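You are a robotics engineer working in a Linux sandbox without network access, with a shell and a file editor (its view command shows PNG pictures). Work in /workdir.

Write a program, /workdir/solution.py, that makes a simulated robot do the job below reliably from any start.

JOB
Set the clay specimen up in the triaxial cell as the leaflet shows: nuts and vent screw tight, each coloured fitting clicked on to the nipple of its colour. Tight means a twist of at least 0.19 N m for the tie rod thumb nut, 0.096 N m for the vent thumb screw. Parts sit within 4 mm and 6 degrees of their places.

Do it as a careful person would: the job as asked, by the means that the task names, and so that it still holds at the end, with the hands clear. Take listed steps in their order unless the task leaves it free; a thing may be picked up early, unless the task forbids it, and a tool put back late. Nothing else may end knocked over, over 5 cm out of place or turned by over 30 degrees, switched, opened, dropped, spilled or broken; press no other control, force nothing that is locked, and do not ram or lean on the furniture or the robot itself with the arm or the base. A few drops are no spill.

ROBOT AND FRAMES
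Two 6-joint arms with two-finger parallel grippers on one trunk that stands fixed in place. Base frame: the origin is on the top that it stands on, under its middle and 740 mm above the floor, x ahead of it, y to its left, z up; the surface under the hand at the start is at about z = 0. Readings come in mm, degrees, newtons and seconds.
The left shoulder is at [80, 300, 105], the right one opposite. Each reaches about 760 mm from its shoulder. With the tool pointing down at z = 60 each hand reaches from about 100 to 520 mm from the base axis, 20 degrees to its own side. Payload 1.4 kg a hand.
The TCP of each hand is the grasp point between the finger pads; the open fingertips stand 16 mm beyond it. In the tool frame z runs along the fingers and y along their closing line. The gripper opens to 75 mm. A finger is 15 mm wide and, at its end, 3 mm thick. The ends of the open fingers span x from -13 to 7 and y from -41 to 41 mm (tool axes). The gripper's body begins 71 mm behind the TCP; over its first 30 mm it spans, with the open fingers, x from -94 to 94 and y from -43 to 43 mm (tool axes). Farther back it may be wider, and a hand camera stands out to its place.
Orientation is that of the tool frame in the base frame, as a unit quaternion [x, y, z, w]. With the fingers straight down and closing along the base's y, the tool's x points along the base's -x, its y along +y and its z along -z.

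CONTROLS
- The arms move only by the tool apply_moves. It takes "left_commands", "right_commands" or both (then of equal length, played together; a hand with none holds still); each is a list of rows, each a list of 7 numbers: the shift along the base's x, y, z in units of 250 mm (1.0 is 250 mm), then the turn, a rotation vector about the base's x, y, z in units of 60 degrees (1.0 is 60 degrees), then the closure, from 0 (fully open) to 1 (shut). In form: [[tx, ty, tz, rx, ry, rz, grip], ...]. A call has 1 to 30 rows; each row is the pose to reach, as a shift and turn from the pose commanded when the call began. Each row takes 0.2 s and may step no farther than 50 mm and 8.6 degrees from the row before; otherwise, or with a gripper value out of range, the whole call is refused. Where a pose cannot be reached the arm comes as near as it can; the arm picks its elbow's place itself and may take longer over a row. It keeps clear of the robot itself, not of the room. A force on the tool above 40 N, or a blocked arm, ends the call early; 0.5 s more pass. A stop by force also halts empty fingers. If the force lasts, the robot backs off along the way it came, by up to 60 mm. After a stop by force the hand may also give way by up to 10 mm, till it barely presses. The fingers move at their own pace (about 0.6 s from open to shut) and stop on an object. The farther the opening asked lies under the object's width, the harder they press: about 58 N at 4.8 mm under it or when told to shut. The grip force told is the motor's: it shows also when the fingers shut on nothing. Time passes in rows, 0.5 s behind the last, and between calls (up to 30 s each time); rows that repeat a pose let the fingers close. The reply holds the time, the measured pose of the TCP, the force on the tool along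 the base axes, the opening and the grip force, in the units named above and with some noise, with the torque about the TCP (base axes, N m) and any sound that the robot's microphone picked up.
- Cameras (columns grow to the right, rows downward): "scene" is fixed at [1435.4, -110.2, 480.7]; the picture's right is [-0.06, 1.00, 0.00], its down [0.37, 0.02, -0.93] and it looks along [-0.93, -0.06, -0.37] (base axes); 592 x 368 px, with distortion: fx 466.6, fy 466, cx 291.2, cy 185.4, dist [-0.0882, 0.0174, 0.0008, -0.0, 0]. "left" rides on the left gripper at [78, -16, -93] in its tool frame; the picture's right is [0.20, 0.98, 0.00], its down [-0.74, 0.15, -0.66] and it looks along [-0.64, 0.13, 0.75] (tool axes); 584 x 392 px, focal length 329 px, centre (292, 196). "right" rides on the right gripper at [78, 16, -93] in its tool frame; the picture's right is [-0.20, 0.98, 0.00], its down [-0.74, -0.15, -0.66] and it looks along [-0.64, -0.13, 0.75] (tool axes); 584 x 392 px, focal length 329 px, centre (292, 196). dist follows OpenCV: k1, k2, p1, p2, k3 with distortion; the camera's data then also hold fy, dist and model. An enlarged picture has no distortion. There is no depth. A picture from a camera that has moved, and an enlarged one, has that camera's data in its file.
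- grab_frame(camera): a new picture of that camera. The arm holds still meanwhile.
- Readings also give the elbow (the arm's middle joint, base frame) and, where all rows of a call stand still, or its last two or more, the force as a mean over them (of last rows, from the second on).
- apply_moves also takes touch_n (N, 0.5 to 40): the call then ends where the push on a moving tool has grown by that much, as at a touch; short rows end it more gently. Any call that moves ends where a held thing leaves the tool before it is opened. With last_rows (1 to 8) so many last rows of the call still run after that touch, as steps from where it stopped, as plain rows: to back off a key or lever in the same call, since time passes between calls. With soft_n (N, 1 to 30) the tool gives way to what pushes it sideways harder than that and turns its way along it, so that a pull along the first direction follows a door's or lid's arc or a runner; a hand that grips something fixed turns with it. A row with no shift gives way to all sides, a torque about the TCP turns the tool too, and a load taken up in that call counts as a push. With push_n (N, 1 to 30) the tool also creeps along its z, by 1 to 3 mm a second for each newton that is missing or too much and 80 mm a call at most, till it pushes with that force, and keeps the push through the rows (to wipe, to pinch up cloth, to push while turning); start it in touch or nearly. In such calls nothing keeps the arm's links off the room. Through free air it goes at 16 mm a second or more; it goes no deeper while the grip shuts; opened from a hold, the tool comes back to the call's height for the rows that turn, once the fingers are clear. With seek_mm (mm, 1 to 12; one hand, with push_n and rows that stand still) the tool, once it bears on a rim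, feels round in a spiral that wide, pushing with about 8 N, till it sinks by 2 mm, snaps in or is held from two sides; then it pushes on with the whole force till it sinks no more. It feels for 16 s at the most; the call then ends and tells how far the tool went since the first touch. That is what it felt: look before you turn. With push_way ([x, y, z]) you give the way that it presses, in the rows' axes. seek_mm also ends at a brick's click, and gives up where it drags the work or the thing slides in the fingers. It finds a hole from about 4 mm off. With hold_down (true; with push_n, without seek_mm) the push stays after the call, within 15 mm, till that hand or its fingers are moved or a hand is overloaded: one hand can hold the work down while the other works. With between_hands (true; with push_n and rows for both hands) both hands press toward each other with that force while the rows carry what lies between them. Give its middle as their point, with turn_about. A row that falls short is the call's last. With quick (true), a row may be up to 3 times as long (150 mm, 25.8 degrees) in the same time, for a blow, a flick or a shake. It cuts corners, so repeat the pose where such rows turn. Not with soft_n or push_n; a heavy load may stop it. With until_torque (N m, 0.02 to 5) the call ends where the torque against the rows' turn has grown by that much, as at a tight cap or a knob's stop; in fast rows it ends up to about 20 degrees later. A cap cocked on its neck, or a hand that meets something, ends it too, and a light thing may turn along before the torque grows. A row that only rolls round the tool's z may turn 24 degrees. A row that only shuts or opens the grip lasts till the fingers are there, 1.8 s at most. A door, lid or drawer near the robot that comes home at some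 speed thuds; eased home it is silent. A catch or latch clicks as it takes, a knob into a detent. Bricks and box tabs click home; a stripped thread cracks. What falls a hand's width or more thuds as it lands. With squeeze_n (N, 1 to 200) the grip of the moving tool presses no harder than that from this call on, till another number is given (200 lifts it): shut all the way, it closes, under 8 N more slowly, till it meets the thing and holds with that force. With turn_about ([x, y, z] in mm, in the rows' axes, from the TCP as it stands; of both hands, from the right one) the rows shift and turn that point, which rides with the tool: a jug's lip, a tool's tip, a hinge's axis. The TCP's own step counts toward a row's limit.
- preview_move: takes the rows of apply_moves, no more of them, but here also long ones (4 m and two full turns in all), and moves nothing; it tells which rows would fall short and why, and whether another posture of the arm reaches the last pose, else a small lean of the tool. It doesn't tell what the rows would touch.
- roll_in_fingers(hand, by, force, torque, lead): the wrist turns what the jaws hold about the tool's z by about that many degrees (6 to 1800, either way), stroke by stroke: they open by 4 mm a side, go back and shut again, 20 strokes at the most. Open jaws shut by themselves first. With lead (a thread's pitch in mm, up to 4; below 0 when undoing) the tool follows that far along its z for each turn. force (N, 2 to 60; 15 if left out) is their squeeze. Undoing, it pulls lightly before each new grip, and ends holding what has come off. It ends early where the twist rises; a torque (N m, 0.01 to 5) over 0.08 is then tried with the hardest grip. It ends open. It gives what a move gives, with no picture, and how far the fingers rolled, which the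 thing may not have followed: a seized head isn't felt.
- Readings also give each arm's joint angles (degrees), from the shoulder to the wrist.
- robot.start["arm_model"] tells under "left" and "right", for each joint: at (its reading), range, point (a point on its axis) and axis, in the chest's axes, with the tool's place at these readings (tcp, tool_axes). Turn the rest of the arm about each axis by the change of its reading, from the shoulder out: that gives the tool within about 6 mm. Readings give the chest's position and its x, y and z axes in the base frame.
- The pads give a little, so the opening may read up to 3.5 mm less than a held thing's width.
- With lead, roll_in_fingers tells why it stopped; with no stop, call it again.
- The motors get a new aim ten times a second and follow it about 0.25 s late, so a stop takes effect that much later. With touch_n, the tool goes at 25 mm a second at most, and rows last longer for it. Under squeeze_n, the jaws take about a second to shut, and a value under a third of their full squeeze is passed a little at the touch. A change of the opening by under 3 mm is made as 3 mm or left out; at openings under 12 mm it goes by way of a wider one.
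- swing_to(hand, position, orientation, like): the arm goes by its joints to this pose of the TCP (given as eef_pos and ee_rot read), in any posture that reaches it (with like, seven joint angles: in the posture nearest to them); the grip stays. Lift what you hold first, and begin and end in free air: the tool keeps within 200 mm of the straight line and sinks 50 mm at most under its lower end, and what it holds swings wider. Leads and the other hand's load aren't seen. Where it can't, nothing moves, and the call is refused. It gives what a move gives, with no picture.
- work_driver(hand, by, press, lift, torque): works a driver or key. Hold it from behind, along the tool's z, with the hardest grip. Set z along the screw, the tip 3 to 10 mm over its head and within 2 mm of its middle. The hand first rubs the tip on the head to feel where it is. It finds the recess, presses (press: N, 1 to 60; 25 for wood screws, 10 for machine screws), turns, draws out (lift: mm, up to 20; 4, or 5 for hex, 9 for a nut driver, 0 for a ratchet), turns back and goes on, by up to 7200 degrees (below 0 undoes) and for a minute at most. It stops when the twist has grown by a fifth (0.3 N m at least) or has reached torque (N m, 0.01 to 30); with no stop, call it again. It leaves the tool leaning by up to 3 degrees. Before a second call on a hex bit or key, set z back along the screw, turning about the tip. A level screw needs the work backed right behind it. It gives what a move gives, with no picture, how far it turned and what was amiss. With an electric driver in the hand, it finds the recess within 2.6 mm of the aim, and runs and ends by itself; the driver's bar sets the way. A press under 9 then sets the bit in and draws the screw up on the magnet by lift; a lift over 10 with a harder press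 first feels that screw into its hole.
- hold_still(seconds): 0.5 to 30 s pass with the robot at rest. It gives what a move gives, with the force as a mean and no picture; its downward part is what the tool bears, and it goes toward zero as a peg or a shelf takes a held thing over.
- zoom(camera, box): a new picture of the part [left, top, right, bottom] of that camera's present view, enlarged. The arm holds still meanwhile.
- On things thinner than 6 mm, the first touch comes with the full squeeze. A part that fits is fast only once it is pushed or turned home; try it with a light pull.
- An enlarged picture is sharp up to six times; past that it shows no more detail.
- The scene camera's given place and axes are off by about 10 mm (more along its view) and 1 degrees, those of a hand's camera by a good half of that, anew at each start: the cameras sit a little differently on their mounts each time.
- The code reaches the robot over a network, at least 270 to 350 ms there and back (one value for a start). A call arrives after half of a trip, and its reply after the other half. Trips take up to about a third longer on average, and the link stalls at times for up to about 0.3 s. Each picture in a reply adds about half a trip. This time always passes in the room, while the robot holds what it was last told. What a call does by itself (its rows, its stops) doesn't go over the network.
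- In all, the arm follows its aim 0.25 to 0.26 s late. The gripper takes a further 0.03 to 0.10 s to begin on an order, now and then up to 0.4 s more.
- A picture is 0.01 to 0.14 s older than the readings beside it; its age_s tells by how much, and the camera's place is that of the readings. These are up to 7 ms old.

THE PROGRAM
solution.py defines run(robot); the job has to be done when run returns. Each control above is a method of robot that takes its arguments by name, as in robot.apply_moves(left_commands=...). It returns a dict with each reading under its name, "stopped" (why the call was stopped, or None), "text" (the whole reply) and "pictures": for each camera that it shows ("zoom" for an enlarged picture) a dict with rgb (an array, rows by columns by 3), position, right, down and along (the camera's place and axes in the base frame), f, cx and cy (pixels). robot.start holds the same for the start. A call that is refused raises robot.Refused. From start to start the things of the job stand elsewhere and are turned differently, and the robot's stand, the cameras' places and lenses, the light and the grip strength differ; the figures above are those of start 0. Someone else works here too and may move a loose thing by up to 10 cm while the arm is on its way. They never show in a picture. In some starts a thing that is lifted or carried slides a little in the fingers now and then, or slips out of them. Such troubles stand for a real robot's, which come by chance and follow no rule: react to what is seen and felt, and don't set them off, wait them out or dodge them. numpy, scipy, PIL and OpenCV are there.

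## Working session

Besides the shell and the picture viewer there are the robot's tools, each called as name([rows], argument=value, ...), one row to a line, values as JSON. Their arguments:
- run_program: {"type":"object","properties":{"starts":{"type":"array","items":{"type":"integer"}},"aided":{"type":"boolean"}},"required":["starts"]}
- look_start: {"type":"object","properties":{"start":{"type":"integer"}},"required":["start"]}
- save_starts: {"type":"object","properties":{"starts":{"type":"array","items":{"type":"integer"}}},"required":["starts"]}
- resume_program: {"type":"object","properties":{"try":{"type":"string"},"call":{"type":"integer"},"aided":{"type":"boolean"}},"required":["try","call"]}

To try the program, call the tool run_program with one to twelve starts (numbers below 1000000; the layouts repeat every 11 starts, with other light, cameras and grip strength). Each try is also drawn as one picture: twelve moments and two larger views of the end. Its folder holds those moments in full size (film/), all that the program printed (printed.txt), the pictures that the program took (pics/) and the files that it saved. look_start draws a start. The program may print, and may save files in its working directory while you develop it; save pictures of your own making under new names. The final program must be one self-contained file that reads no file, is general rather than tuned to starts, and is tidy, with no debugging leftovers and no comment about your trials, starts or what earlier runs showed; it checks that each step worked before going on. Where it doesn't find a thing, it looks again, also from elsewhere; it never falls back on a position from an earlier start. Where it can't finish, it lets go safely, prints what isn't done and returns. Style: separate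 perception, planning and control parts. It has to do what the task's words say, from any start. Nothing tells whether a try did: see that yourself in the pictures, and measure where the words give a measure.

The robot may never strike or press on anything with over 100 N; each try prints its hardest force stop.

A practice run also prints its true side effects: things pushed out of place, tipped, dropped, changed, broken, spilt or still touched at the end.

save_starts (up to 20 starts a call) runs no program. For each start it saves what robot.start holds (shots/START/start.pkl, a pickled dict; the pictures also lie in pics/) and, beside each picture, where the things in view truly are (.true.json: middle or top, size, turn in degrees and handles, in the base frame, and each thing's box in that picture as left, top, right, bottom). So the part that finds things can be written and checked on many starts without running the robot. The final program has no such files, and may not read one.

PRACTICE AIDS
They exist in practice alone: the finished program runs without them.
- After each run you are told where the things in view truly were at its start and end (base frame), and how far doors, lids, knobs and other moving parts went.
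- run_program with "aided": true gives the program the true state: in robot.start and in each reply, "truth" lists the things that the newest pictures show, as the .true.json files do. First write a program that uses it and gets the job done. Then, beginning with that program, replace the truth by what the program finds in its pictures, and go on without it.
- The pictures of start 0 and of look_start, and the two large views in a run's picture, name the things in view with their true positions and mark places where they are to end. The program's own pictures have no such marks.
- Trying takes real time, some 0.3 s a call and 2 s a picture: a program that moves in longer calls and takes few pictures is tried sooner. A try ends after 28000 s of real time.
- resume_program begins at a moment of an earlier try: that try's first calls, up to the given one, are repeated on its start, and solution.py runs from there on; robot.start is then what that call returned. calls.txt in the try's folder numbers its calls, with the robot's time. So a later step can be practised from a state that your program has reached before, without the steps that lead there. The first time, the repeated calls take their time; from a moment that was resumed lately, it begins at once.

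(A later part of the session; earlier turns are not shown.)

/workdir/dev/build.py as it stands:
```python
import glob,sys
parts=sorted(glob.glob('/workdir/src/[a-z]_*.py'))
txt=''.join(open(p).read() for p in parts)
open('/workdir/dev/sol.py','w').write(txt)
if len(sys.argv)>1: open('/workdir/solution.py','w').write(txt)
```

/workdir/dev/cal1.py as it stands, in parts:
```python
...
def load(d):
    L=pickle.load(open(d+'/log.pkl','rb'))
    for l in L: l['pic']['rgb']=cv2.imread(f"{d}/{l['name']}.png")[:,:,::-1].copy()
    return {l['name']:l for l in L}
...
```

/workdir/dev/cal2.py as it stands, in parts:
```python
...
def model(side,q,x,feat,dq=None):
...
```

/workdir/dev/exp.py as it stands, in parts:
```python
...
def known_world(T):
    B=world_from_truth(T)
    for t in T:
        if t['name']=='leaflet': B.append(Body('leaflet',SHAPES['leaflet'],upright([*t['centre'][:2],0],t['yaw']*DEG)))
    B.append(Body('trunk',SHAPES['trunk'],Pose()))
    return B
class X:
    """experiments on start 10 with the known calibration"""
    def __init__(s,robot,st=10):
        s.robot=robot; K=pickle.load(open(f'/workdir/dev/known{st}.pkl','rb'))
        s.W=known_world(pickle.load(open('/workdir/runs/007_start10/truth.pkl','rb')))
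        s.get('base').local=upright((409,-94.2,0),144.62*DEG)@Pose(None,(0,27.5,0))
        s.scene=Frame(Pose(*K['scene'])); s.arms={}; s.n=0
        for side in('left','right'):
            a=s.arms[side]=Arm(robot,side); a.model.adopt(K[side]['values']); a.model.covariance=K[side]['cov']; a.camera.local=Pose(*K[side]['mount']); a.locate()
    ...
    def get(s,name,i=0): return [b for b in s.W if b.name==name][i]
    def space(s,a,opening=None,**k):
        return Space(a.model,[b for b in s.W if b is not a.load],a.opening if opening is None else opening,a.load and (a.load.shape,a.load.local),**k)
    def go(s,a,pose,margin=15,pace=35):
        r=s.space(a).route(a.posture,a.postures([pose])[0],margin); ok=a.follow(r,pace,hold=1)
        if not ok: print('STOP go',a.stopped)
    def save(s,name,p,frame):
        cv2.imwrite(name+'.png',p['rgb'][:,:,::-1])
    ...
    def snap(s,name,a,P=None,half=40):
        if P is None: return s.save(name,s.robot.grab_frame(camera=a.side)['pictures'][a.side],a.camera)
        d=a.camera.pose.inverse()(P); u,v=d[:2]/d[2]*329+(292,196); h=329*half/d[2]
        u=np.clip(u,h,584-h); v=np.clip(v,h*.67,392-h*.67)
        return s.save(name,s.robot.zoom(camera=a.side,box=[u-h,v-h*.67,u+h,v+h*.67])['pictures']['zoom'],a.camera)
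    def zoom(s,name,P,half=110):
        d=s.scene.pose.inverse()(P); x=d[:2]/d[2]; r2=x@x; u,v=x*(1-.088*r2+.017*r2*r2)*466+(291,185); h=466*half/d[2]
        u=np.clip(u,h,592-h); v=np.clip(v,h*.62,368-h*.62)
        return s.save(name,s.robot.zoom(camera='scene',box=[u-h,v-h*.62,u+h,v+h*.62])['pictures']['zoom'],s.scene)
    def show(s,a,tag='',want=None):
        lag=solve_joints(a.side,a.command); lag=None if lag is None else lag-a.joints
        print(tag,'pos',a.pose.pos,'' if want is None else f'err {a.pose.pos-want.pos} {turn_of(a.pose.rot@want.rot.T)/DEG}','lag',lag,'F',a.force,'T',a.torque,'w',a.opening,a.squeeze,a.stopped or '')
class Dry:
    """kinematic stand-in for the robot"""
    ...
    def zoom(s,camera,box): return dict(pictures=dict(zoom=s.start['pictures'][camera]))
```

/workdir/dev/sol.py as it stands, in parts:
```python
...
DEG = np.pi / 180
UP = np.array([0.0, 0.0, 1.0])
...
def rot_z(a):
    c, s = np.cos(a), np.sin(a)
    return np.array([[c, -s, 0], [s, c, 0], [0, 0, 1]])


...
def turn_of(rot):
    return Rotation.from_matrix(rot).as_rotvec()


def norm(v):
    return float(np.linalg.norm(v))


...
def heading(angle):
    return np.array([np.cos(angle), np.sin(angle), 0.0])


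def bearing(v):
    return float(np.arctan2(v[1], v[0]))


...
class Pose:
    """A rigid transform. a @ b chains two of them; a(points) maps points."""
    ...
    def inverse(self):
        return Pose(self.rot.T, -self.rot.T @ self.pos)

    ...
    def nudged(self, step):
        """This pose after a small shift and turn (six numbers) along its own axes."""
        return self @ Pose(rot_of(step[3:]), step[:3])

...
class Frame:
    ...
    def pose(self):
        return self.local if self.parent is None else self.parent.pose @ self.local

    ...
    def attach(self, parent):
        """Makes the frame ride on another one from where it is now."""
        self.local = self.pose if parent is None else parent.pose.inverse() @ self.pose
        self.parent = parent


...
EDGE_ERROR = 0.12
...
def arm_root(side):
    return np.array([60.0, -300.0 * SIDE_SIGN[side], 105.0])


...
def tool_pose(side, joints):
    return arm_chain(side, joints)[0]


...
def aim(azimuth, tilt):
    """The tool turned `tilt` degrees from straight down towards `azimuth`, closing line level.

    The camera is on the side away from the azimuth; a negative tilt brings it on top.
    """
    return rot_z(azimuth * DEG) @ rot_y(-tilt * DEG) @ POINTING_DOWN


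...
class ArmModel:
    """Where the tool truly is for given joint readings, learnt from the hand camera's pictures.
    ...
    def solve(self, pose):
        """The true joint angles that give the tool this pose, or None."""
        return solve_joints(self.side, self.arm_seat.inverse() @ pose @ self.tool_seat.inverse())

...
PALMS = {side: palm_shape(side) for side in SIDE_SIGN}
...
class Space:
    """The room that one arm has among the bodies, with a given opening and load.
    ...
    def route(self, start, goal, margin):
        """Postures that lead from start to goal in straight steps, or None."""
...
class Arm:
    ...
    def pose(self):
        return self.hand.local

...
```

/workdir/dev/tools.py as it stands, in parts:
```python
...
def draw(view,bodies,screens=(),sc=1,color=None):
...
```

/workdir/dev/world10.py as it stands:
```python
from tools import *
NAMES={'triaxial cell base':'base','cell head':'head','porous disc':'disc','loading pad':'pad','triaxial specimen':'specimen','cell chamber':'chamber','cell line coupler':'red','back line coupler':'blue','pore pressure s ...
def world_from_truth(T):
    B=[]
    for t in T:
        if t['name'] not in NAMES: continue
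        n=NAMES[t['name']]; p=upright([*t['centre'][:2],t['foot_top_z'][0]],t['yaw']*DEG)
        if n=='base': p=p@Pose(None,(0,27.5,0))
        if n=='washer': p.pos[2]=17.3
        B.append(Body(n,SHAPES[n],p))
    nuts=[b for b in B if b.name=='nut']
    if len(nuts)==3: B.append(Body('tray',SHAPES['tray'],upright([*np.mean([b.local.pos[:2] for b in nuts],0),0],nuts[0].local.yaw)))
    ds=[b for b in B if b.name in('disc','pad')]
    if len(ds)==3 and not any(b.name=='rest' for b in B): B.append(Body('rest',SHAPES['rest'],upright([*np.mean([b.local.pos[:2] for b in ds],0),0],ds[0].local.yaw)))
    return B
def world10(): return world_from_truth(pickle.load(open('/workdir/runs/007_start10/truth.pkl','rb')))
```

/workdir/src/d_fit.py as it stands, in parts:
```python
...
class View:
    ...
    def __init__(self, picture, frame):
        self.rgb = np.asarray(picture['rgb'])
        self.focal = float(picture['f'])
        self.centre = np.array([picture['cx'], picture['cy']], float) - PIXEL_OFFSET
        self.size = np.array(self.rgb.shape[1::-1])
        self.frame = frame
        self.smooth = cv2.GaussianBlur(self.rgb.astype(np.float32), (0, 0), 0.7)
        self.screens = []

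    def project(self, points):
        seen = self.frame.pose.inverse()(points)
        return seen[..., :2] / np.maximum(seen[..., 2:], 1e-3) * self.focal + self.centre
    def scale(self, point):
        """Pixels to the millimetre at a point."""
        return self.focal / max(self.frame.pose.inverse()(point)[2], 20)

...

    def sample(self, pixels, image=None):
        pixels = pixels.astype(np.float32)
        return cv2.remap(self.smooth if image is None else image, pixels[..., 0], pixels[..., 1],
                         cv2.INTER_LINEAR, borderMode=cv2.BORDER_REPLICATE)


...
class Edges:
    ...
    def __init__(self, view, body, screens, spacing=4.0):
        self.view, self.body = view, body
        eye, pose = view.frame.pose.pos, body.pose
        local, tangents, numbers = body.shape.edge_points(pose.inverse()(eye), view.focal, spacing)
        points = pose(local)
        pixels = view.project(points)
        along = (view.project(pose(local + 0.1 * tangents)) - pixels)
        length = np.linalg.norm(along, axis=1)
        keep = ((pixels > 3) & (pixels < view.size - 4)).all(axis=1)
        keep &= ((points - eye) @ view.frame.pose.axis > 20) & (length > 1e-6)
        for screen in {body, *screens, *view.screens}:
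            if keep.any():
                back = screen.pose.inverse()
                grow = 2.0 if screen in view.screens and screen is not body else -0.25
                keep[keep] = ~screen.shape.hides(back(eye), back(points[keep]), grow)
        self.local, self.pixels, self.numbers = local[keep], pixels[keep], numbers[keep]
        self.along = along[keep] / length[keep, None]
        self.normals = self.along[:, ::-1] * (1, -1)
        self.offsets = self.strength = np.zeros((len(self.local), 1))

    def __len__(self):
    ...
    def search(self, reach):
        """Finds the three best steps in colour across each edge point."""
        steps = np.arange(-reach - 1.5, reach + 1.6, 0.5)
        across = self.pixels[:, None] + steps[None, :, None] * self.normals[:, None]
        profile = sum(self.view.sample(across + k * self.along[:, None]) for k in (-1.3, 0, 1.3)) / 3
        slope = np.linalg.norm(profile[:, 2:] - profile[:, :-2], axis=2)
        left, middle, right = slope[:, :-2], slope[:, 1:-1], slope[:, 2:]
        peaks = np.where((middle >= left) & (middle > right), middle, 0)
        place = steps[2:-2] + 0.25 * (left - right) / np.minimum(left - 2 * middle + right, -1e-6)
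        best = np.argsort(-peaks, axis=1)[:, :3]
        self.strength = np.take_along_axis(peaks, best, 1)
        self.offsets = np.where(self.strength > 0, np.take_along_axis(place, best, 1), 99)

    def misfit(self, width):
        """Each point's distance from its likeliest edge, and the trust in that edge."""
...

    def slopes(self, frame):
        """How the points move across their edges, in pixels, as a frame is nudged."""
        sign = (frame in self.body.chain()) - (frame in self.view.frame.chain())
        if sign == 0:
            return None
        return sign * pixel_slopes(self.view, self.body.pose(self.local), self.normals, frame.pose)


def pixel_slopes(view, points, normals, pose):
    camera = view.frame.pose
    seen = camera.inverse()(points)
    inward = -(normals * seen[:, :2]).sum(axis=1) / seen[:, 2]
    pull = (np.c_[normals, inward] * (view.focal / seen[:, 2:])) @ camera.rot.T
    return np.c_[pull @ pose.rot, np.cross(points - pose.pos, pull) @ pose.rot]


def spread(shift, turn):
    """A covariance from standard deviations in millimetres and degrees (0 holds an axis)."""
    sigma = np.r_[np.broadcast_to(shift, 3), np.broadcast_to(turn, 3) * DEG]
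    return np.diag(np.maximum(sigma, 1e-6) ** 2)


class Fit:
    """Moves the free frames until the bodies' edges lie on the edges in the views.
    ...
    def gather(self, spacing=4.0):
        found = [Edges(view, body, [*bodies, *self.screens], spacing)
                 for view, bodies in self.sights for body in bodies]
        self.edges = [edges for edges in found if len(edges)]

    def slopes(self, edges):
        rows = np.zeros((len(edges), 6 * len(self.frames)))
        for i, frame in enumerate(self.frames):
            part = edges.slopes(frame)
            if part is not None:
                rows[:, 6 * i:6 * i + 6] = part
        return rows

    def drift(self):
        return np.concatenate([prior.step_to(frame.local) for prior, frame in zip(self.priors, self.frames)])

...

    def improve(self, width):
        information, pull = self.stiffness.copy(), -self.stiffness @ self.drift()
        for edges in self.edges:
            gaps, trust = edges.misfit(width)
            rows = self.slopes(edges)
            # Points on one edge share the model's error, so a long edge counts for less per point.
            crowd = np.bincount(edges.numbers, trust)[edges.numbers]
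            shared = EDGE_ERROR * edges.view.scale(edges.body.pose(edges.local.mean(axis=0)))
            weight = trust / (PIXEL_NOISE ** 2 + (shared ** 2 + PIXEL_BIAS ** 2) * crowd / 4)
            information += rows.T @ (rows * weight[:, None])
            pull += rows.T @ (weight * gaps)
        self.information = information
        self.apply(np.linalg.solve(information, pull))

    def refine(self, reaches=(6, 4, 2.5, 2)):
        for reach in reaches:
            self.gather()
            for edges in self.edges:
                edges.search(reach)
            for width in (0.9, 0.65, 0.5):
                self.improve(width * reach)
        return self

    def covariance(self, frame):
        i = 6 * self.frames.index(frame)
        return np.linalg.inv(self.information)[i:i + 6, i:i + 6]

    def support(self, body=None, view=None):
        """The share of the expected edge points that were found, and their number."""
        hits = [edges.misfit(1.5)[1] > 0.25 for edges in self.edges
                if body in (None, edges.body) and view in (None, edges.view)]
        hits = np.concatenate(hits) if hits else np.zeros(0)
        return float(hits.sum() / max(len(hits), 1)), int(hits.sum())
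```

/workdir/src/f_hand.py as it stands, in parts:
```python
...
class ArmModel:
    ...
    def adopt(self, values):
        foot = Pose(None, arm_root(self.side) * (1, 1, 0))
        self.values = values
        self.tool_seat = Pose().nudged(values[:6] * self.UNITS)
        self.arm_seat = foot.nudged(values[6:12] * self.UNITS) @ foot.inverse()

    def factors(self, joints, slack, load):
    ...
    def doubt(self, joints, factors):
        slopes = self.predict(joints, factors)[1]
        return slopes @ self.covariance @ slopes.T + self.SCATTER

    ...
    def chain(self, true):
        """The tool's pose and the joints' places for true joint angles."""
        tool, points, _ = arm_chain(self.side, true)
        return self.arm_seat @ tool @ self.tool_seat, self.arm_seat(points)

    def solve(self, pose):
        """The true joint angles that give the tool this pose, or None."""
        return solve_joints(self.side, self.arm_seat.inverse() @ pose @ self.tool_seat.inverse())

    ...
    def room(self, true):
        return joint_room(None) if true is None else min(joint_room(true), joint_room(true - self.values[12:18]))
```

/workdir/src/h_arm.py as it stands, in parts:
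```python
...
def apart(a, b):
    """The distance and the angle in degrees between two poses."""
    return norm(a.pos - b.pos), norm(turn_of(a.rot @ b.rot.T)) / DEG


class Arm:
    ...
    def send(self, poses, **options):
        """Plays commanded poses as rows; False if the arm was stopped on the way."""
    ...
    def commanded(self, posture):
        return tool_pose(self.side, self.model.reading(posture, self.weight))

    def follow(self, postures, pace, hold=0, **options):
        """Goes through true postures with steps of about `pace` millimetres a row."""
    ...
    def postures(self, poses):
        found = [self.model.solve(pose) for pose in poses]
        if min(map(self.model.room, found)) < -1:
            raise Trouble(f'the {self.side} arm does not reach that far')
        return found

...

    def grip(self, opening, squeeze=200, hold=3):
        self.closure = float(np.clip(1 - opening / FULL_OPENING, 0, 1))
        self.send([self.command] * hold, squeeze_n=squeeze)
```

View /workdir/v/a.png

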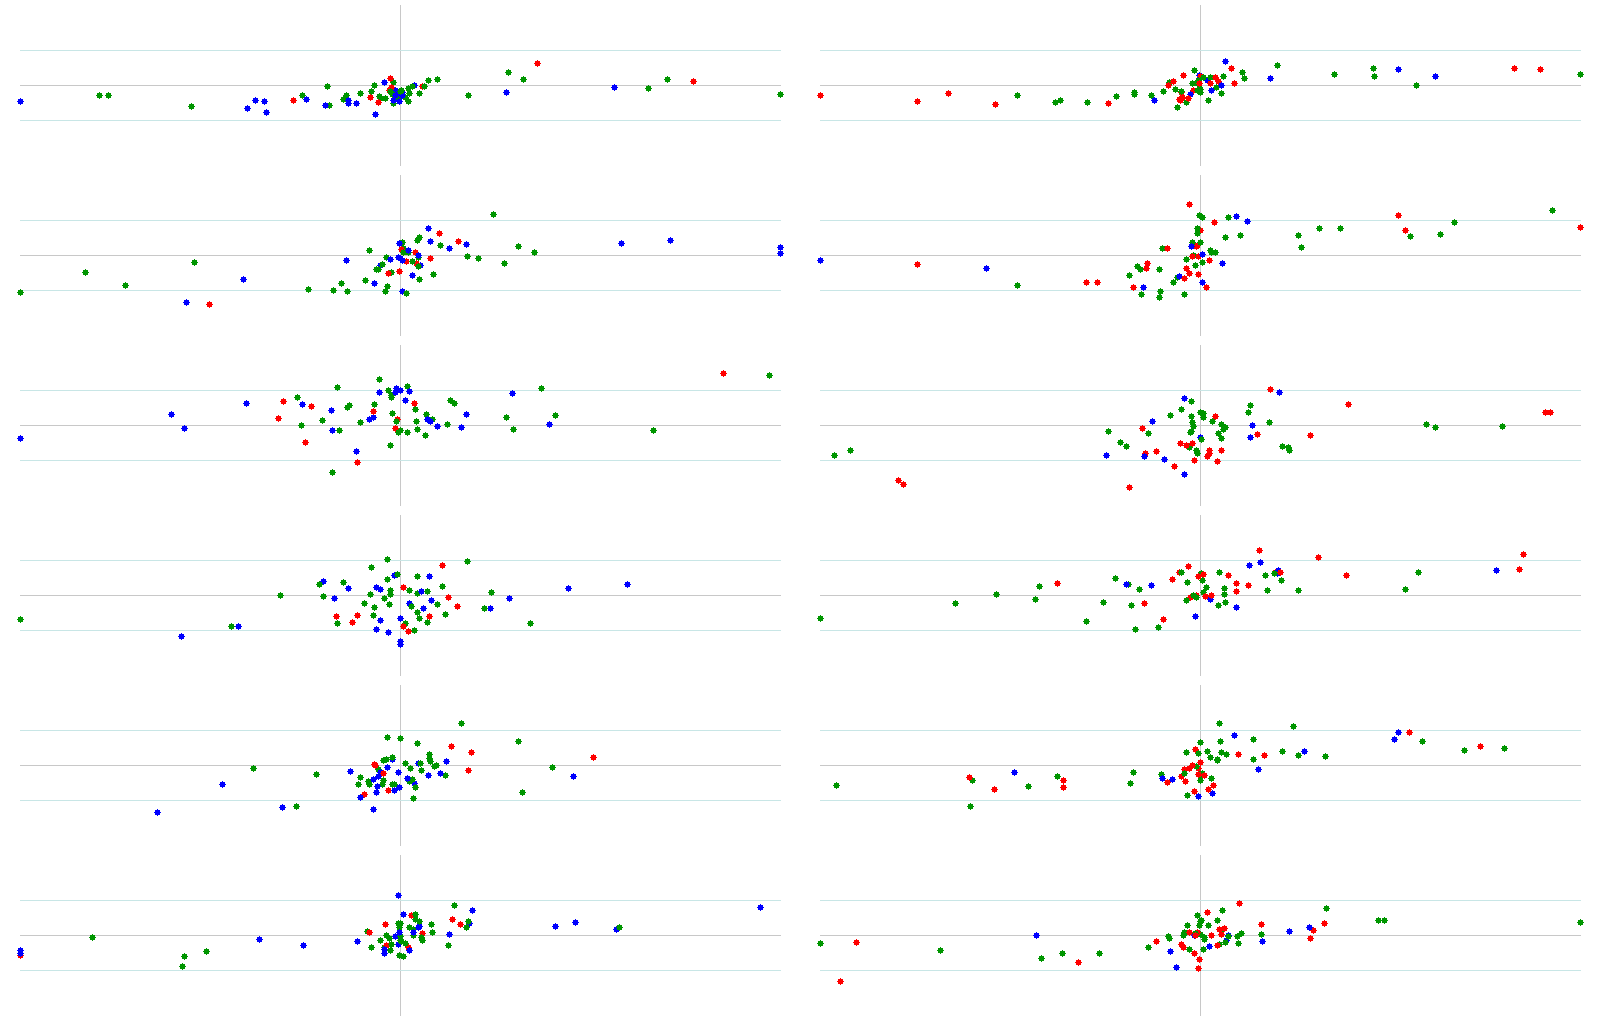

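```bash
cd /workdir/dev; cat > lag2.py <<'E'
from tools import *
D=pickle.load(open('/workdir/runs/013_start10/lag.pkl','rb'))
for side in('right','left'):
    A=[d for d in D if d['side']==side]; E=[]
    for p,d in zip(A,A[1:]):
        c,r,c0=tool_pose(side,d['cmd']),tool_pose(side,d['q']),tool_pose(side,p['cmd'])
        E.append(np.r_[r.pos-c.pos,turn_of(r.rot@c.rot.T)/DEG])
        if len(E)<28: print(d['n'],'step',c.pos-c0.pos,'err',E[-1],'' if d['q2'] is None else tool_pose(side,d['q2']).pos-c.pos, d['F'])
    print(np.mean(E,0),np.std(E,0))
E
python3 lag2.py; head -30 ../runs/013_start10/calls.txt | tr '\n' ';'
```

```text
6 step [ 1.1  -1.22 -1.75] err [ 0.95  0.51 -0.72  0.23  0.07 -0.16]  [1.25 0.47 1.52]
3 step [-3.05 -0.89 -2.45] err [ 1.5   0.51 -0.17 -0.14 -0.32 -0.27]  [ 0.57  0.38 -0.2 ]
3 step [ 1.52 -3.1   2.75] err [-0.12  1.   -0.63 -0.16  0.22  0.04]  [-0.73  0.65 -0.55]
6 step [ 2.57 -3.55 -1.45] err [-1.09  0.95  0.82 -0.07 -0.29  0.04]  [-1.19  0.27 -1.31]
1 step [1.36 1.06 1.8 ] err [-1.25  0.29 -0.28 -0.05  0.08 -0.01] [-1.25  0.29 -0.18] [-1.44  0.1  -1.39]
6 step [ 2.48  2.35 -1.03] err [-1.64 -1.06 -0.05 -0.43  0.2  -0.1 ]  [-1.63 -0.33 -1.34]
3 step [-3.18 -0.35 -4.72] err [ 0.74  0.29 -0.63 -0.24  0.02 -0.04]  [2.15 0.27 2.23]
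3 step [-2.7   0.35  4.6 ] err [ 0.64 -0.27 -1.63 -0.26  0.42 -0.2 ]  [-1.91 -0.53 -2.65]
3 step [ 1.76  0.51 -4.05] err [-0.22  0.62  1.12 -0.09 -0.21  0.21]  [1.55 0.5  2.25]
3 step [-5.92 11.44  3.97] err [ 1.4  -1.81 -1.45 -0.4   0.29 -0.62] [ 1.3  -1.71 -1.35] [0.81 0.   0.37]
3 step [-5.59  1.06  3.66] err [ 1.89  0.53 -2.51  0.4   0.49 -0.29]  [ 0.03 -0.31 -0.95]
3 step [-13.82  17.8   13.32] err [ 1.51  0.24 -2.94 -0.47  0.27 -0.08]  [ 0.02 -0.2  -1.07]
6 step [ 4.89 -7.65 -2.18] err [-0.28  1.38 -0.66 -0.19  0.1   0.32]  [0.76 0.35 0.77]
6 step [-4.42  0.13 -5.56] err [ 1.04  0.75  0.1  -0.06 -0.21 -0.14]  [1.22 0.44 1.31]
3 step [ -8.33 -11.72   4.86] err [ 1.58  2.67 -0.86  0.59  0.05  0.28] [ 1.48  2.57 -0.96] [0.93 0.59 1.17]
1 step [-3.71  9.3   5.06] err [ 1.99 -0.73 -4.02  0.03  0.41 -0.11]  [-2.8  0.  -3.6]
3 step [ 9.01 -3.59 -5.41] err [-1.82  0.76  0.49  0.17 -0.26  0.21]  [-0.07  0.62  0.8 ]
3 step [ 4.53 -5.53 -0.42] err [-1.45  1.29 -1.29  0.15  0.55  0.05]  [-2.39 -0.26 -2.53]
3 step [ 7.62 -9.98 -4.39] err [-1.27  0.97 -0.   -0.31 -0.02  0.27]  [-2.46  0.04 -2.03]
3 step [ 0.44 -0.12  0.91] err [-0.21  0.39  0.29 -0.18  0.2   0.14] [-0.21  0.29  0.29] [-0.15  0.27  0.09]
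1 step [-11.13   1.13  -4.69] err [ 2.62 -0.54 -0.72 -0.5   0.11 -0.12]  [2. 0. 2.]
3 step [ 0.3   0.69 -0.34] err [ 1.73 -0.62 -1.88 -0.35  0.29 -0.17]  [1.03 0.49 0.91]
3 step [ 2.46  2.66 -3.28] err [-0.44 -1.39  1.1  -0.16 -0.15 -0.26]  [-1.32 -0.53 -1.42]
6 step [18.23  6.06 -7.35] err [-1.67 -1.15 -0.75 -0.5   0.25 -0.14]  [-1.04 -0.35 -1.03]
1 step [ 0.52 -0.01  3.28] err [-0.79 -0.93 -0.43 -0.25  0.34 -0.34] [-0.69 -0.83 -0.33] [-1.05 -0.32 -1.14]
3 step [0.86 1.37 0.57] err [ 0.05  0.2   0.4  -0.09 -0.17 -0.14]  [0.32 0.01 0.15]
1 step [-0.29  0.83 -0.01] err [ 0.34 -0.73  0.51 -0.06 -0.19  0.01]  [-0.8  0.  -0.5]
[ 0.07  0.6  -0.05 -0.1   0.04  0.04] [1.14 0.92 1.79 0.25 0.28 0.23]
6 step [-3.24 -8.25 -1.62] err [ 0.47  0.14 -0.78 -0.26  0.45  0.1 ]  [-0.02  0.39 -0.12]
3 step [  5.88   8.43 -25.56] err [-1.61 -1.49  2.48 -0.41 -0.31  0.11]  [-1.01 -0.07  0.  ]
3 step [-4.35 -0.32 -4.47] err [ 0.74 -1.07  1.75 -0.34 -0.44  0.14]  [-1.22  0.28  0.63]
3 step [1.11 2.06 0.76] err [-0.47 -1.73  0.39 -0.07 -0.05 -0.29]  [ 1.01 -0.72  0.45]
3 step [3.47 7.71 0.18] err [-1.04 -2.04 -0.79 -0.18  0.05 -0.24] [-1.04 -1.94 -0.79] [ 1.18 -0.75  0.62]
1 step [-4.5   0.31 -2.45] err [ 0.96 -0.85  0.66 -0.14 -0.61  0.28]  [ 0.6 -0.9  0.2]
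1 step [ -3.66   8.07 -16.79] err [ 0.21 -1.83  2.84 -0.2  -0.71 -0.17]  [ 0.5 -0.7  1.4]
3 step [-1.89  1.64 -1.19] err [ 0.3  -0.96  1.63 -0.38 -0.08 -0.18]  [ 1.62 -0.51  0.97]
3 step [4.01 2.75 4.77] err [-1.01 -1.32 -2.04  0.04  0.72 -0.16]  [ 1.57 -1.16  0.25]
6 step [-4.86  2.75 -1.27] err [ 1.55 -0.87 -0.77 -0.2   0.12  0.26] [ 1.55 -0.77 -0.77] [ 1.45 -0.67  0.48]
1 step [5.07 0.49 1.69] err [-0.33 -1.26 -1.77 -0.18  0.22  0.27]  [ 1.5 -0.8  0.7]
3 step [-5.39 -7.31  2.37] err [ 0.76  1.06 -1.74  0.23  0.04  0.2 ]  [ 1.46 -0.36  0.04]
3 step [ -8.16  -9.61 -10.92] err [ 1.72  1.57  2.98 -0.07 -0.63 -0.01]  [-0.22  0.73  0.38]
3 step [ 0.01  0.52 -1.55] err [ 0.71  1.65  1.53  0.03 -0.32  0.15]  [-1.87  0.96 -0.33]
3 step [-2.15 -5.99 16.42] err [-0.05  0.65 -3.29  0.46  0.34 -0.21] [ 0.05  0.65 -3.19] [-0.22 -0.14 -0.74]
6 step [ 0.97  0.06 -2.95] err [-0.62 -0.12  1.36  0.04 -0.46 -0.01]  [-2.49  0.73 -0.97]
3 step [ 0.2  -0.43 -0.1 ] err [-0.82  0.32  1.57  0.02 -0.39 -0.05]  [-1.39  0.69 -0.49]
3 step [-0.53  0.11 -0.04] err [-0.19  0.2   1.61 -0.02 -0.52 -0.17]  [-1.83  0.36 -0.56]
1 step [-0.65 -1.63 -0.64] err [-0.23  0.63  2.14 -0.16 -0.61 -0.02]  [-1.   1.4  0.2]
3 step [3.58 1.45 0.24] err [-0.82  0.28  0.2   0.27  0.   -0.05] [-0.72  0.28  0.3 ] [-1.08 -0.16 -0.44]
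6 step [-0.41 -1.34  1.42] err [-0.31  0.82 -0.62  0.48  0.11  0.16]  [-0.82  0.45 -0.89]
3 step [ 2.19 -7.33  4.49] err [-0.2   2.25 -2.71  0.35  0.71  0.47]  [ 0.88  0.07 -0.26]
3 step [ -4.58 -13.64   2.71] err [ 0.38  2.29 -2.02  0.66  0.25  0.49]  [ 0.32  0.07 -0.23]
3 step [5.03 3.03 4.5 ] err [-1.25 -0.24 -2.62  0.3   0.8   0.03]  [ 2.02 -0.81  0.27]
1 step [-0.72  6.18 -1.95] err [ 0.56 -0.53 -0.57 -0.05  0.3  -0.48] [-0.34 -0.53 -0.87] [ 1.31 -0.32  0.25]
6 step [-4.66  5.34 16.76] err [ 1.72  0.24 -0.34 -0.51 -0.07  0.23]  [ 2.2  -0.36  0.67]
3 step [ 14.2  -15.36   4.62] err [-1.57  3.1  -2.06  0.58  0.48  0.09]  [-0.53  0.2  -0.92]
[-0.17 -0.07 -0.63  0.02  0.03  0.01] [1.09 1.41 2.11 0.29 0.39 0.29]
1 2.6 s apply_moves;2 4.1 s apply_moves;3 7.1 s hold_still;4 9.2 s apply_moves;5 10.6 s apply_moves;6 12.3 s apply_moves;7 14.4 s apply_moves;8 15.5 s apply_moves;9 18.4 s hold_still;10 20.6 s apply_moves;11 22.1 s apply_moves;12 23.6 s apply_moves;13 25.2 s apply_moves;14 26.6 s apply_moves;15 29.6 s hold_still;16 31.0 s apply_moves;17 32.7 s apply_moves;18 34.8 s apply_moves;19 36.9 s apply_moves;20 38.6 s apply_moves;21 41.5 s hold_still;22 42.6 s apply_moves;23 44.1 s apply_moves;24 45.6 s apply_moves;25 47.0 s apply_moves;26 48.6 s apply_moves;27 51.5 s hold_still;28 52.6 s apply_moves;29 54.1 s apply_moves;30 55.6 s apply_moves;
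```

```bash
cd /workdir/dev; cat > feas.py <<'E'
from exp import *
def layout(s):
    T=json.load(open(f'/workdir/shots/{s}/pics/000_scene.true.json'))['things']
    for side in('left','right'):
        for t in json.load(open(f'/workdir/shots/{s}/pics/000_{side}.true.json'))['things']:
            if not any(u['name']==t['name'] and u['centre']==t['centre'] for u in T): T.append(t)
    return known_world(T)
def tool_at(p,az,tilt,g=(0,0,0)): return Pose(aim(az,tilt),p)@Pose(None,-np.array(g,float))
def table(model,W,p,opening,tilts,g=(0,0,0),lift=0,by_hand=(),azs=range(-180,180,10),minroom=4):
    sp=Space(model,W,opening,by_hand=by_hand)
    for tilt in tilts:
        row=[]
        for az in azs:
            qs=[model.solve(tool_at(p+UP*h,az,tilt,g)) for h in {0,lift}]
            if min(map(model.room,qs))<minroom: continue
            gap=min(sp.gap(q,30) for q in qs)
            if gap>0: row.append(f'{az}:{gap:.0f}')
        if row: print('   tilt',tilt,' '.join(row))
if __name__=='__main__':
  for s in map(int,sys.argv[1:]):
    W=layout(s); base=[b for b in W if b.name=='base'][0]; C=base.pose.pos
    W=[b for b in W if b.name not in('chamber','specimen','disc','pad')]
    print('layout',s,'C',C,'n',base.pose.yaw/DEG-90)
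    for side in('right','left'):
        M=ArmModel(side)
        for name,z,g in(('disc1',42,(0,0,9)),('spec',100,(0,0,0)),('disc2',126,(0,0,9))):
            print(' ',side,name)
            table(M,W,C+UP*z,44,range(-60,76,5),g,lift=15,azs=range(-180,180,5))
E
timeout 500 python3 feas.py 10 | cut -c1-220
```

```text
layout 10 C [ 393.23 -116.53    0.  ] n 55.0
  right disc1
   tilt -45 -65:1
   tilt -40 -65:0
  right spec
   tilt 30 -30:1 20:1 90:1
  right disc2
   tilt 10 -30:2 -25:5 -20:4 -15:3 -10:3 -5:5 0:3 5:3 10:4 15:5 20:2 90:2 95:5
   tilt 15 -30:2 -25:5 -20:4 -15:3 -10:1 -5:1 0:1 5:3 10:4 15:5 20:2 90:2 95:5 100:4
   tilt 20 -35:0 -30:2 -25:5 -20:4 -15:3 5:3 10:4 15:5 20:3 90:3 95:5 100:4 105:3
   tilt 25 -45:2 -40:4 -35:6 -30:6 -25:4 -20:1 10:1 15:4 20:6 25:6 30:4 35:2 75:2 80:4 85:6 90:6 95:4 100:1
   tilt 30 -50:5 -45:6 -40:6 -35:5 -30:2 20:2 25:4 30:6 35:6 40:5 45:3 50:0 65:3 70:5 75:6 80:6 85:4 90:2
   tilt 35 -50:2 -45:0 35:0 40:2 45:3 50:2 55:3 60:3 65:3 70:2 75:1
  left disc1
   tilt -40 55:0
  left spec
   tilt 30 -30:1
  left disc2
   tilt -60 60:3
   tilt -55 60:1
   tilt 30 -75:3 -60:0 -55:3 -50:5 -45:6 -40:6 -35:5 -30:2
   tilt 35 -85:1 -80:2 -75:3 -70:2 -65:3 -60:2 -55:3 -50:2 -45:0
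```

```bash
cd /workdir; python3 - <<'E'
p='/workdir/src/d_fit.py'; s=open(p).read()
s=s.replace('''        self.screens = []

    def project''','''        self.screens = []
        self.maps = {}

    def project''')
s=s.replace('''    def sample(self, pixels, image=None):
        pixels = pixels.astype(np.float32)
        return cv2.remap(self.smooth if image is None else image, pixels[..., 0], pixels[..., 1],
                         cv2.INTER_LINEAR, borderMode=cv2.BORDER_REPLICATE)
''','''    def sample(self, pixels):
        pixels = pixels.astype(np.float32)
        return cv2.remap(self.smooth, pixels[..., 0], pixels[..., 1], cv2.INTER_LINEAR,
                         borderMode=cv2.BORDER_REPLICATE)

    @cached_property
    def slants(self):
        """For eight directions, how clearly an edge runs that way at each pixel."""
        image = cv2.GaussianBlur(self.smooth, (0, 0), 0.7)
        across, down = (cv2.Sobel(image, cv2.CV_32F, *order) / 8 for order in ((1, 0), (0, 1)))
        xx, yy, xy = (across ** 2).sum(axis=2), (down ** 2).sum(axis=2), (across * down).sum(axis=2)
        steep = np.sqrt(xx + yy) + 1e-3
        clear = np.clip((steep - 1) / (steep + 4), 0, 1)
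        return [clear * ((xx * np.sin(a) ** 2 + yy * np.cos(a) ** 2 - xy * np.sin(2 * a)) / steep ** 2) ** 4
                for a in np.arange(8, dtype=np.float32) * np.pi / 8]

    def edge_map(self, blur):
        """The slants, blurred, as far as they stand out from their surroundings."""
        blur = 1.5 ** max(0, round(np.log(max(blur, 1e-3)) / np.log(1.5)))
        if blur not in self.maps:
            near = [cv2.GaussianBlur(layer, (0, 0), blur) for layer in self.slants]
            width = 2 * int(4 * blur + 3) + 1
            self.maps[blur] = np.stack([layer - cv2.blur(layer, (width, width)) for layer in near]) * max(1, blur / 2)
        return self.maps[blur]

    def lookup(self, layers, which, pixels):
        column, row = np.moveaxis(np.rint(np.clip(pixels, -9, 9999)).astype(int), -1, 0)
        inside = (column >= 0) & (row >= 0) & (column < self.size[0]) & (row < self.size[1])
        return layers[which, row * inside, column * inside] * inside
''')
s=s.replace('''        self.local, self.pixels, self.numbers = local[keep], pixels[keep], numbers[keep]
''','''        self.local, self.tangents = local[keep], tangents[keep]
        self.pixels, self.numbers = pixels[keep], numbers[keep]
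        self.scale = view.scale(points[keep].mean(axis=0)) if keep.any() else 1.0
''')
s=s.replace('''    def slopes(self, frame):
        """How the points move across their edges, in pixels, as a frame is nudged."""
        sign = (frame in self.body.chain()) - (frame in self.view.frame.chain())
        if sign == 0:
            return None
        return sign * pixel_slopes(self.view, self.body.pose(self.local), self.normals, frame.pose)
''','''    def sense(self, frame):
        """1 if the body rides on the frame, -1 if the camera does, 0 if both or neither do."""
        return (frame in self.body.chain()) - (frame in self.view.frame.chain())

    def slopes(self, frame):
        """How the points move across their edges, in pixels, as a frame is nudged."""
        if not self.sense(frame):
            return 0.0
        return self.sense(frame) * pixel_slopes(self.view, self.body.pose(self.local), self.normals, frame.pose)

    def moved(self, frame, steps, local):
        """The pixels at which points of the body show after each of the frame's nudges."""
        points = (frame.pose.inverse() @ self.body.pose)(local)
        turns = Rotation.from_rotvec(steps[:, 3:]).as_matrix()
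        if self.sense(frame) > 0:
            points = points @ turns.transpose(0, 2, 1) + steps[:, None, :3]
        else:
            points = (points - steps[:, None, :3]) @ turns
        return self.view.project(frame.pose(points))

    def rate(self, frame, steps, blur):
        """For each nudge of the frame, how well the points then lie on edges, summed."""
        pixels = self.moved(frame, steps, self.local)
        along = self.moved(frame, steps, self.local + 0.1 * self.tangents) - pixels
        slant = np.rint(np.arctan2(along[..., 1], along[..., 0]) * 8 / np.pi).astype(int) % 8
        return self.view.lookup(self.view.edge_map(blur), slant, pixels).sum(axis=1)
''')
s=s.replace('''        rows = np.zeros((len(edges), 6 * len(self.frames)))
        for i, frame in enumerate(self.frames):
            part = edges.slopes(frame)
            if part is not None:
                rows[:, 6 * i:6 * i + 6] = part
        return rows
''','''        rows = np.zeros((len(edges), 6 * len(self.frames)))
        for i, frame in enumerate(self.frames):
            rows[:, 6 * i:6 * i + 6] = edges.slopes(frame)
        return rows
''')
s=s.replace('''    def improve(self, width):''','''    def improve(self, share):''')
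s=s.replace('''            gaps, trust = edges.misfit(width)
            rows =''','''            gaps, trust = edges.misfit(share * edges.reach)
            rows =''')
s=s.replace('''            shared = EDGE_ERROR * edges.view.scale(edges.body.pose(edges.local.mean(axis=0)))
''','''            shared = EDGE_ERROR * edges.scale
''')
s=s.replace('''        steps = np.arange(-reach - 1.5''','''        self.reach = reach
        steps = np.arange(-reach - 1.5''')
s=s.replace('''        self.offsets = self.strength = np.zeros((len(self.local), 1))
''','''        self.reach = self.offsets = self.strength = None
''')
s=s.replace('''    def refine(self, reaches=(6, 4, 2.5, 2)):
        for reach in reaches:
            self.gather()
            for edges in self.edges:
                edges.search(reach)
            for width in (0.9, 0.65, 0.5):
                self.improve(width * reach)
        return self
''','''    def refine(self, reaches=(6, 4, 2.5, 2)):
        """Draws the edges in from the given distances in pixels, or more in a much enlarged view."""
        for reach in reaches:
            self.gather()
            for edges in self.edges:
                edges.search(reach * max(1, edges.scale / 4))
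            for share in (0.9, 0.65, 0.5):
                self.improve(share)
        return self

    def scan(self, frame, covariance, tries=500):
        """Moves a frame to the best of many poses drawn about its present one."""
        chance, root = np.random.default_rng(0), np.linalg.cholesky(covariance)
        self.gather(spacing=9)
        movers = [edges for edges in self.edges if edges.sense(frame)]
        wander = [np.sqrt(((edges.slopes(frame) @ root) ** 2).sum(axis=1).mean()) for edges in movers]
        best, size = np.zeros((1, 6)), 1.0
        while movers and size * max(wander) > 1.0:
            draws = np.vstack([best, np.resize(best, (tries, 6)) + size * chance.normal(size=(tries, 6))])
            rates = sum(edges.rate(frame, draws @ root.T, size * far / 5) for edges, far in zip(movers, wander))
            best, size = draws[np.argsort(-rates)[:int(4 + 16 * size)]], size / 2
        frame.local = frame.local.nudged(root @ best[0])
        return self
''')
s=s.replace('''        hits = [edges.misfit(1.5)[1] > 0.25 for edges''','''        hits = [edges.misfit(0.75 * edges.reach)[1] > 0.25 for edges''')
open(p,'w').write(s)
p='/workdir/src/f_hand.py'; s=open(p).read()
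s=s.replace('''        self.tool_seat = Pose().nudged(values[:6] * self.UNITS)
''','''        self.tool_seat = Pose().nudged(values[:6] * self.UNITS)
        self.trim = Pose()
''')
s=s.replace("return self.arm_seat @ tool @ self.tool_seat, self.arm_seat(points)","return self.arm_seat @ tool @ self.tool_seat @ self.trim, self.arm_seat(points)")
s=s.replace("self.arm_seat.inverse() @ pose @ self.tool_seat.inverse())","self.arm_seat.inverse() @ pose @ (self.tool_seat @ self.trim).inverse())")
open(p,'w').write(s)
p='/workdir/src/h_arm.py'; s=open(p).read()
s=s.replace('''    def grip(self''','''    def settle(self, pose, within=0.4, tries=6):
        """Draws the tool to a pose from a few millimetres off, against the joints' friction."""
        wish = self.commanded(self.postures([pose])[0])
        for _ in range(tries):
            distance, angle = apart(self.pose, pose)
            if distance < within and angle < 1.2 * within or distance > 15 or angle > 6:
                break
            now = self.commanded(self.posture)
            command = Pose(wish.rot @ now.rot.T @ self.command.rot, self.command.pos + wish.pos - now.pos)
            if not self.send([command]):
                break
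        return apart(self.pose, pose)[0]

    def believe(self):
        """Keeps the correction that a fit made to the hand's frame, for the moves nearby."""
        self.model.trim = Pose()
        self.model.trim = self.model.chain(self.posture)[0].inverse() @ self.pose

    def grip(self''')
open(p,'w').write(s)
p='/workdir/dev/exp.py'; s=open(p).read()
s=s.replace('''    def go(s,a,pose,margin=15,pace=35):
        r=s.space(a).route(a.posture,a.postures([pose])[0],margin); ok=a.follow(r,pace,hold=1)
''','''    def go(s,a,pose,margin=15,pace=35):
        sp=s.space(a); q=a.postures([pose])[0]; g=sp.gap(a.posture,50),sp.gap(q,50); assert min(g)>1,g
        r=sp.route(a.posture,q,margin); ok=a.follow(r,pace,hold=1)
''')
s=s.replace('''    def show(s''','''    def look(s,name,a,targets,P,half=50,doubt=spread((2,2,0),0),scene=True,held=spread((1.5,1.5,1.5),(2,2,0)),anchors=()):
        vs=[s.snap(name+'_h',a,P,half)]+([s.zoom(name+'_s',P,max(half*1.5,105))] if scene else [])
        vs[0].frame=a.camera; vs[0].screens=a.fingers+[a.palm]
        if scene: vs[1].screens=[a.palm]
        B=list(targets)+list(anchors)+([a.load] if a.load else [])
        free={a.hand:a.model.doubt(a.joints,a.factors)+spread(.7,.15),**{b:doubt for b in targets}}
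        if a.load: free[a.load]=held
        f=Fit([(vs[0],B)]+[(v,B+a.fingers) for v in vs[1:]],free,s.W)
        if a.load: f.scan(a.load,held)
        for b in targets: f.scan(b,doubt)
        f.refine((6,4,3,2,2)); d=f.drift().reshape(-1,6)/[1,1,1,DEG,DEG,DEG]
        for fr,dd in zip(f.frames,d): print('  look',name,getattr(fr,'name','hand'),dd,'sd',np.sqrt(np.diag(f.covariance(fr)))[:3],[np.round(f.support(fr,v),2).tolist() for v in vs] if fr is not a.hand else '')
        a.believe()
        for v,(_,bb),t in zip(vs,f.sights,'hs'): cv2.imwrite(f'{name}_{t}o.png',draw(v,bb,s.W))
        return f
    def hold(s,a,b):
        b.attach(a.hand); a.load=b
    def drop(s,a):
        a.load.attach(None); a.load=None
    def keep(s,name):
        r=s.robot; s.robot=None
        for a in s.arms.values(): a.robot=None
        pickle.dump(s,open(name+'.pkl','wb')); s.wake(r); print('kept',name)
    def wake(s,r):
        s.robot=r
        for a in s.arms.values(): a.robot=r
        return s
    def show(s''')
s=s.replace("class X:","def tool_at(p,az,tilt,g=(0,0,0),roll=0): return Pose(aim(az,tilt)@rot_z(roll*DEG),p)@Pose(None,-np.array(g,float))\nclass X:")
open(p,'w').write(s)
E
python3 dev/build.py; cd dev; cat > p2.py <<'E'
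from exp import *
x=X(Dry()); a=x.R; ch=x.get('chamber')
print('chamber')
for tilt in (35,40,45,50,55):
  for name,c in(('pick',ch.pose.pos),('park',np.array([380,120,0])),('over',x.get('base').pose.pos+[0,0,205]),('put',x.get('base').pose.pos+[0,0,22])):
    row=[]
    for az in range(-60,120,10):
        for sgn in(1,-1):
            T=tool_at(c+UP*130+sgn*42*heading((az+90)*DEG),az,tilt,(0,0,5)); q=a.model.solve(T)
            if a.model.room(q)>4:
                g=Space(a.model,[b for b in x.W if b is not ch],25).gap(q,30)
                if g>3: row.append(f'{az}{"+-"[sgn<0]}:{g:.0f}')
    print(tilt,name,' '.join(row))
print('rest'); rest=x.get('rest'); W=[b for b in x.W if b is not ch]; sp=Space(a.model,W,0,by_hand=[rest,None])
for P in((0,25),(35,20),(-35,20),(0,10)):
  p=rest.pose([*P,8]); az0=bearing(p-arm_root('right'))/DEG; res=[]
  for az in az0+np.arange(-20,21,5):
    for tilt in range(50,76,2):
      for roll in range(-110,111,10):
        T=tool_at(p+UP*2,az,tilt,(0,0,15),roll); q=a.model.solve(T)
        if a.model.room(q)>3:
            T2=a.model.chain(q)[0]; low=T2(PALMS['right'].skin)[:,2].min()
            res.append((min(low*2,a.model.room(q)),az-az0,tilt,roll,low,a.model.room(q)))
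  res.sort(reverse=True); print(P,norm((p-arm_root('right'))[:2])); print(np.array(res[:4]))
E
timeout 500 python3 p2.py
```

```text
chamber
35 pick -60-:20 -50-:23 -40-:30 -30+:6 -30-:30 -20+:24 -20-:30 -10+:30 -10-:30 0+:30 0-:30 10+:30 10-:30 20+:30 20-:24 30+:30 30-:14 40+:30 40-:14 50+:28 60+:30 70+:22
35 park -10-:30 0-:30 10-:30 20-:30 30+:30 30-:30 40+:30 40-:30 50+:30 50-:30 60+:30 60-:30 70+:30 70-:20 80+:30 90+:30 100+:20 110+:16
35 over 
35 put -30+:5 -20+:4 -10+:5 0-:4 10-:5 20-:5 30-:7 40-:10 50+:5 50-:11 60+:11 60-:4 70+:10 80+:7 90+:4 100+:4
40 pick -60-:19 -50-:23 -40+:9 -40-:30 -30+:3 -30-:30 -20+:23 -20-:30 -10+:30 -10-:30 0+:30 0-:30 10+:30 10-:30 20+:30 20-:30 30+:30 30-:23 40+:30 40-:11 50+:23 50-:3 60+:27 70+:23
40 park -10-:30 0-:30 10-:30 20+:30 20-:30 30+:30 30-:30 40+:30 40-:30 50+:30 50-:30 60+:30 60-:30 70+:30 70-:20 80+:30 80-:27 90+:30 100+:19 110+:15
40 over 
40 put -30+:3 -10+:5 0-:4 40-:4 50+:6 50-:5 60+:5 60-:7 70+:4 90+:3
45 pick -60-:19 -50+:21 -50-:23 -40+:9 -40-:30 -30-:30 -20+:24 -20-:30 -10+:30 -10-:30 0+:30 0-:30 10+:30 10-:30 20+:30 20-:28 30+:30 30-:28 40+:21 40-:18 50+:16 50-:4 60+:20 70+:22
45 park -10-:30 0-:30 10+:30 10-:30 20+:30 20-:30 30+:30 30-:30 40+:30 40-:30 50+:30 50-:30 60+:30 60-:30 70+:30 70-:19 80+:30 80-:27 90+:30 90-:30 100+:20 110+:15
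45 over 10-:30 20+:30 20-:30 30+:30 30-:30 40+:30 50+:30
45 put -10+:5 0-:4 50+:5 60-:5
50 pick -60-:20 -50+:21 -50-:23 -40+:10 -40-:30 -30-:30 -20+:23 -20-:30 -10+:30 -10-:30 0+:30 0-:26 10+:30 10-:23 20+:30 20-:21 30+:21 30-:23 40+:18 40-:22 50+:15 50-:9 60+:14 70+:15
50 park -10-:30 0-:30 10+:30 10-:30 20+:30 20-:30 30+:30 30-:30 40+:30 40-:30 50+:30 50-:30 60+:30 60-:30 70+:30 70-:18 80+:30 80-:28 90+:30 90-:29 100+:21 100-:30 110+:15
50 over -10-:30 0-:30 10+:30 10-:30 20+:30 20-:30 30+:30 30-:30 40+:30 40-:30 50+:30 50-:30 60+:30
50 put -10+:5 0-:5
55 pick -60-:18 -50+:21 -50-:25 -40+:9 -40-:30 -30-:30 -20+:23 -20-:30 -10+:30 -10-:30 0+:30 0-:19 10+:30 10-:18 20+:30 20-:16 30+:20 30-:18 40+:14 40-:19 50+:11 50-:12 60+:8 70+:10
55 park -20-:30 -10-:30 0+:30 0-:30 10+:30 10-:30 20+:30 20-:30 30+:30 30-:30 40+:30 40-:30 50+:30 50-:30 60+:30 60-:30 70+:30 70-:17 80+:30 80-:25 90+:30 90-:30 100+:20 100-:30 110+:14
55 over -20-:30 -10-:30 0+:30 0-:30 10+:30 10-:30 20+:30 20-:30 30+:30 30-:30 40+:30 40-:30 50+:30 50-:30 60+:30 60-:30 70+:30
55 put -10+:5 0-:6
rest
(0, 25) 696.416224293252
[[ 33.09  15.    56.   -70.    16.54  33.29]
 [ 33.03  10.    56.   -70.    16.54  33.03]
 [ 32.85 -15.    56.    70.    16.54  32.85]
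 [ 32.74 -15.    58.    60.    16.37  33.64]]
(35, 20) 683.0091555296599
[[ 38.46 -10.    56.    60.    19.23  38.57]
 [ 38.46 -15.    56.    60.    19.23  38.85]
 [ 38.29  10.    54.   -70.    19.46  38.29]
 [ 38.26  15.    54.   -70.    19.46  38.26]]
(-35, 20) 719.6050204083148
[[ 22.74 -10.    58.    90.    11.37  23.94]
 [ 22.74   5.    58.   -90.    11.37  23.93]
 [ 22.7   -5.    58.    90.    11.37  22.7 ]
 [ 22.61  10.    58.   -90.    11.37  22.61]]
(0, 10) 709.2131012492279
[[ 27.38  -5.    56.    90.    14.34  27.38]
 [ 27.24  15.    58.   -70.    13.62  27.69]
 [ 27.24  10.    58.   -70.    13.62  27.43]
 [ 27.2  -15.    58.    70.    13.62  27.2 ]]
```

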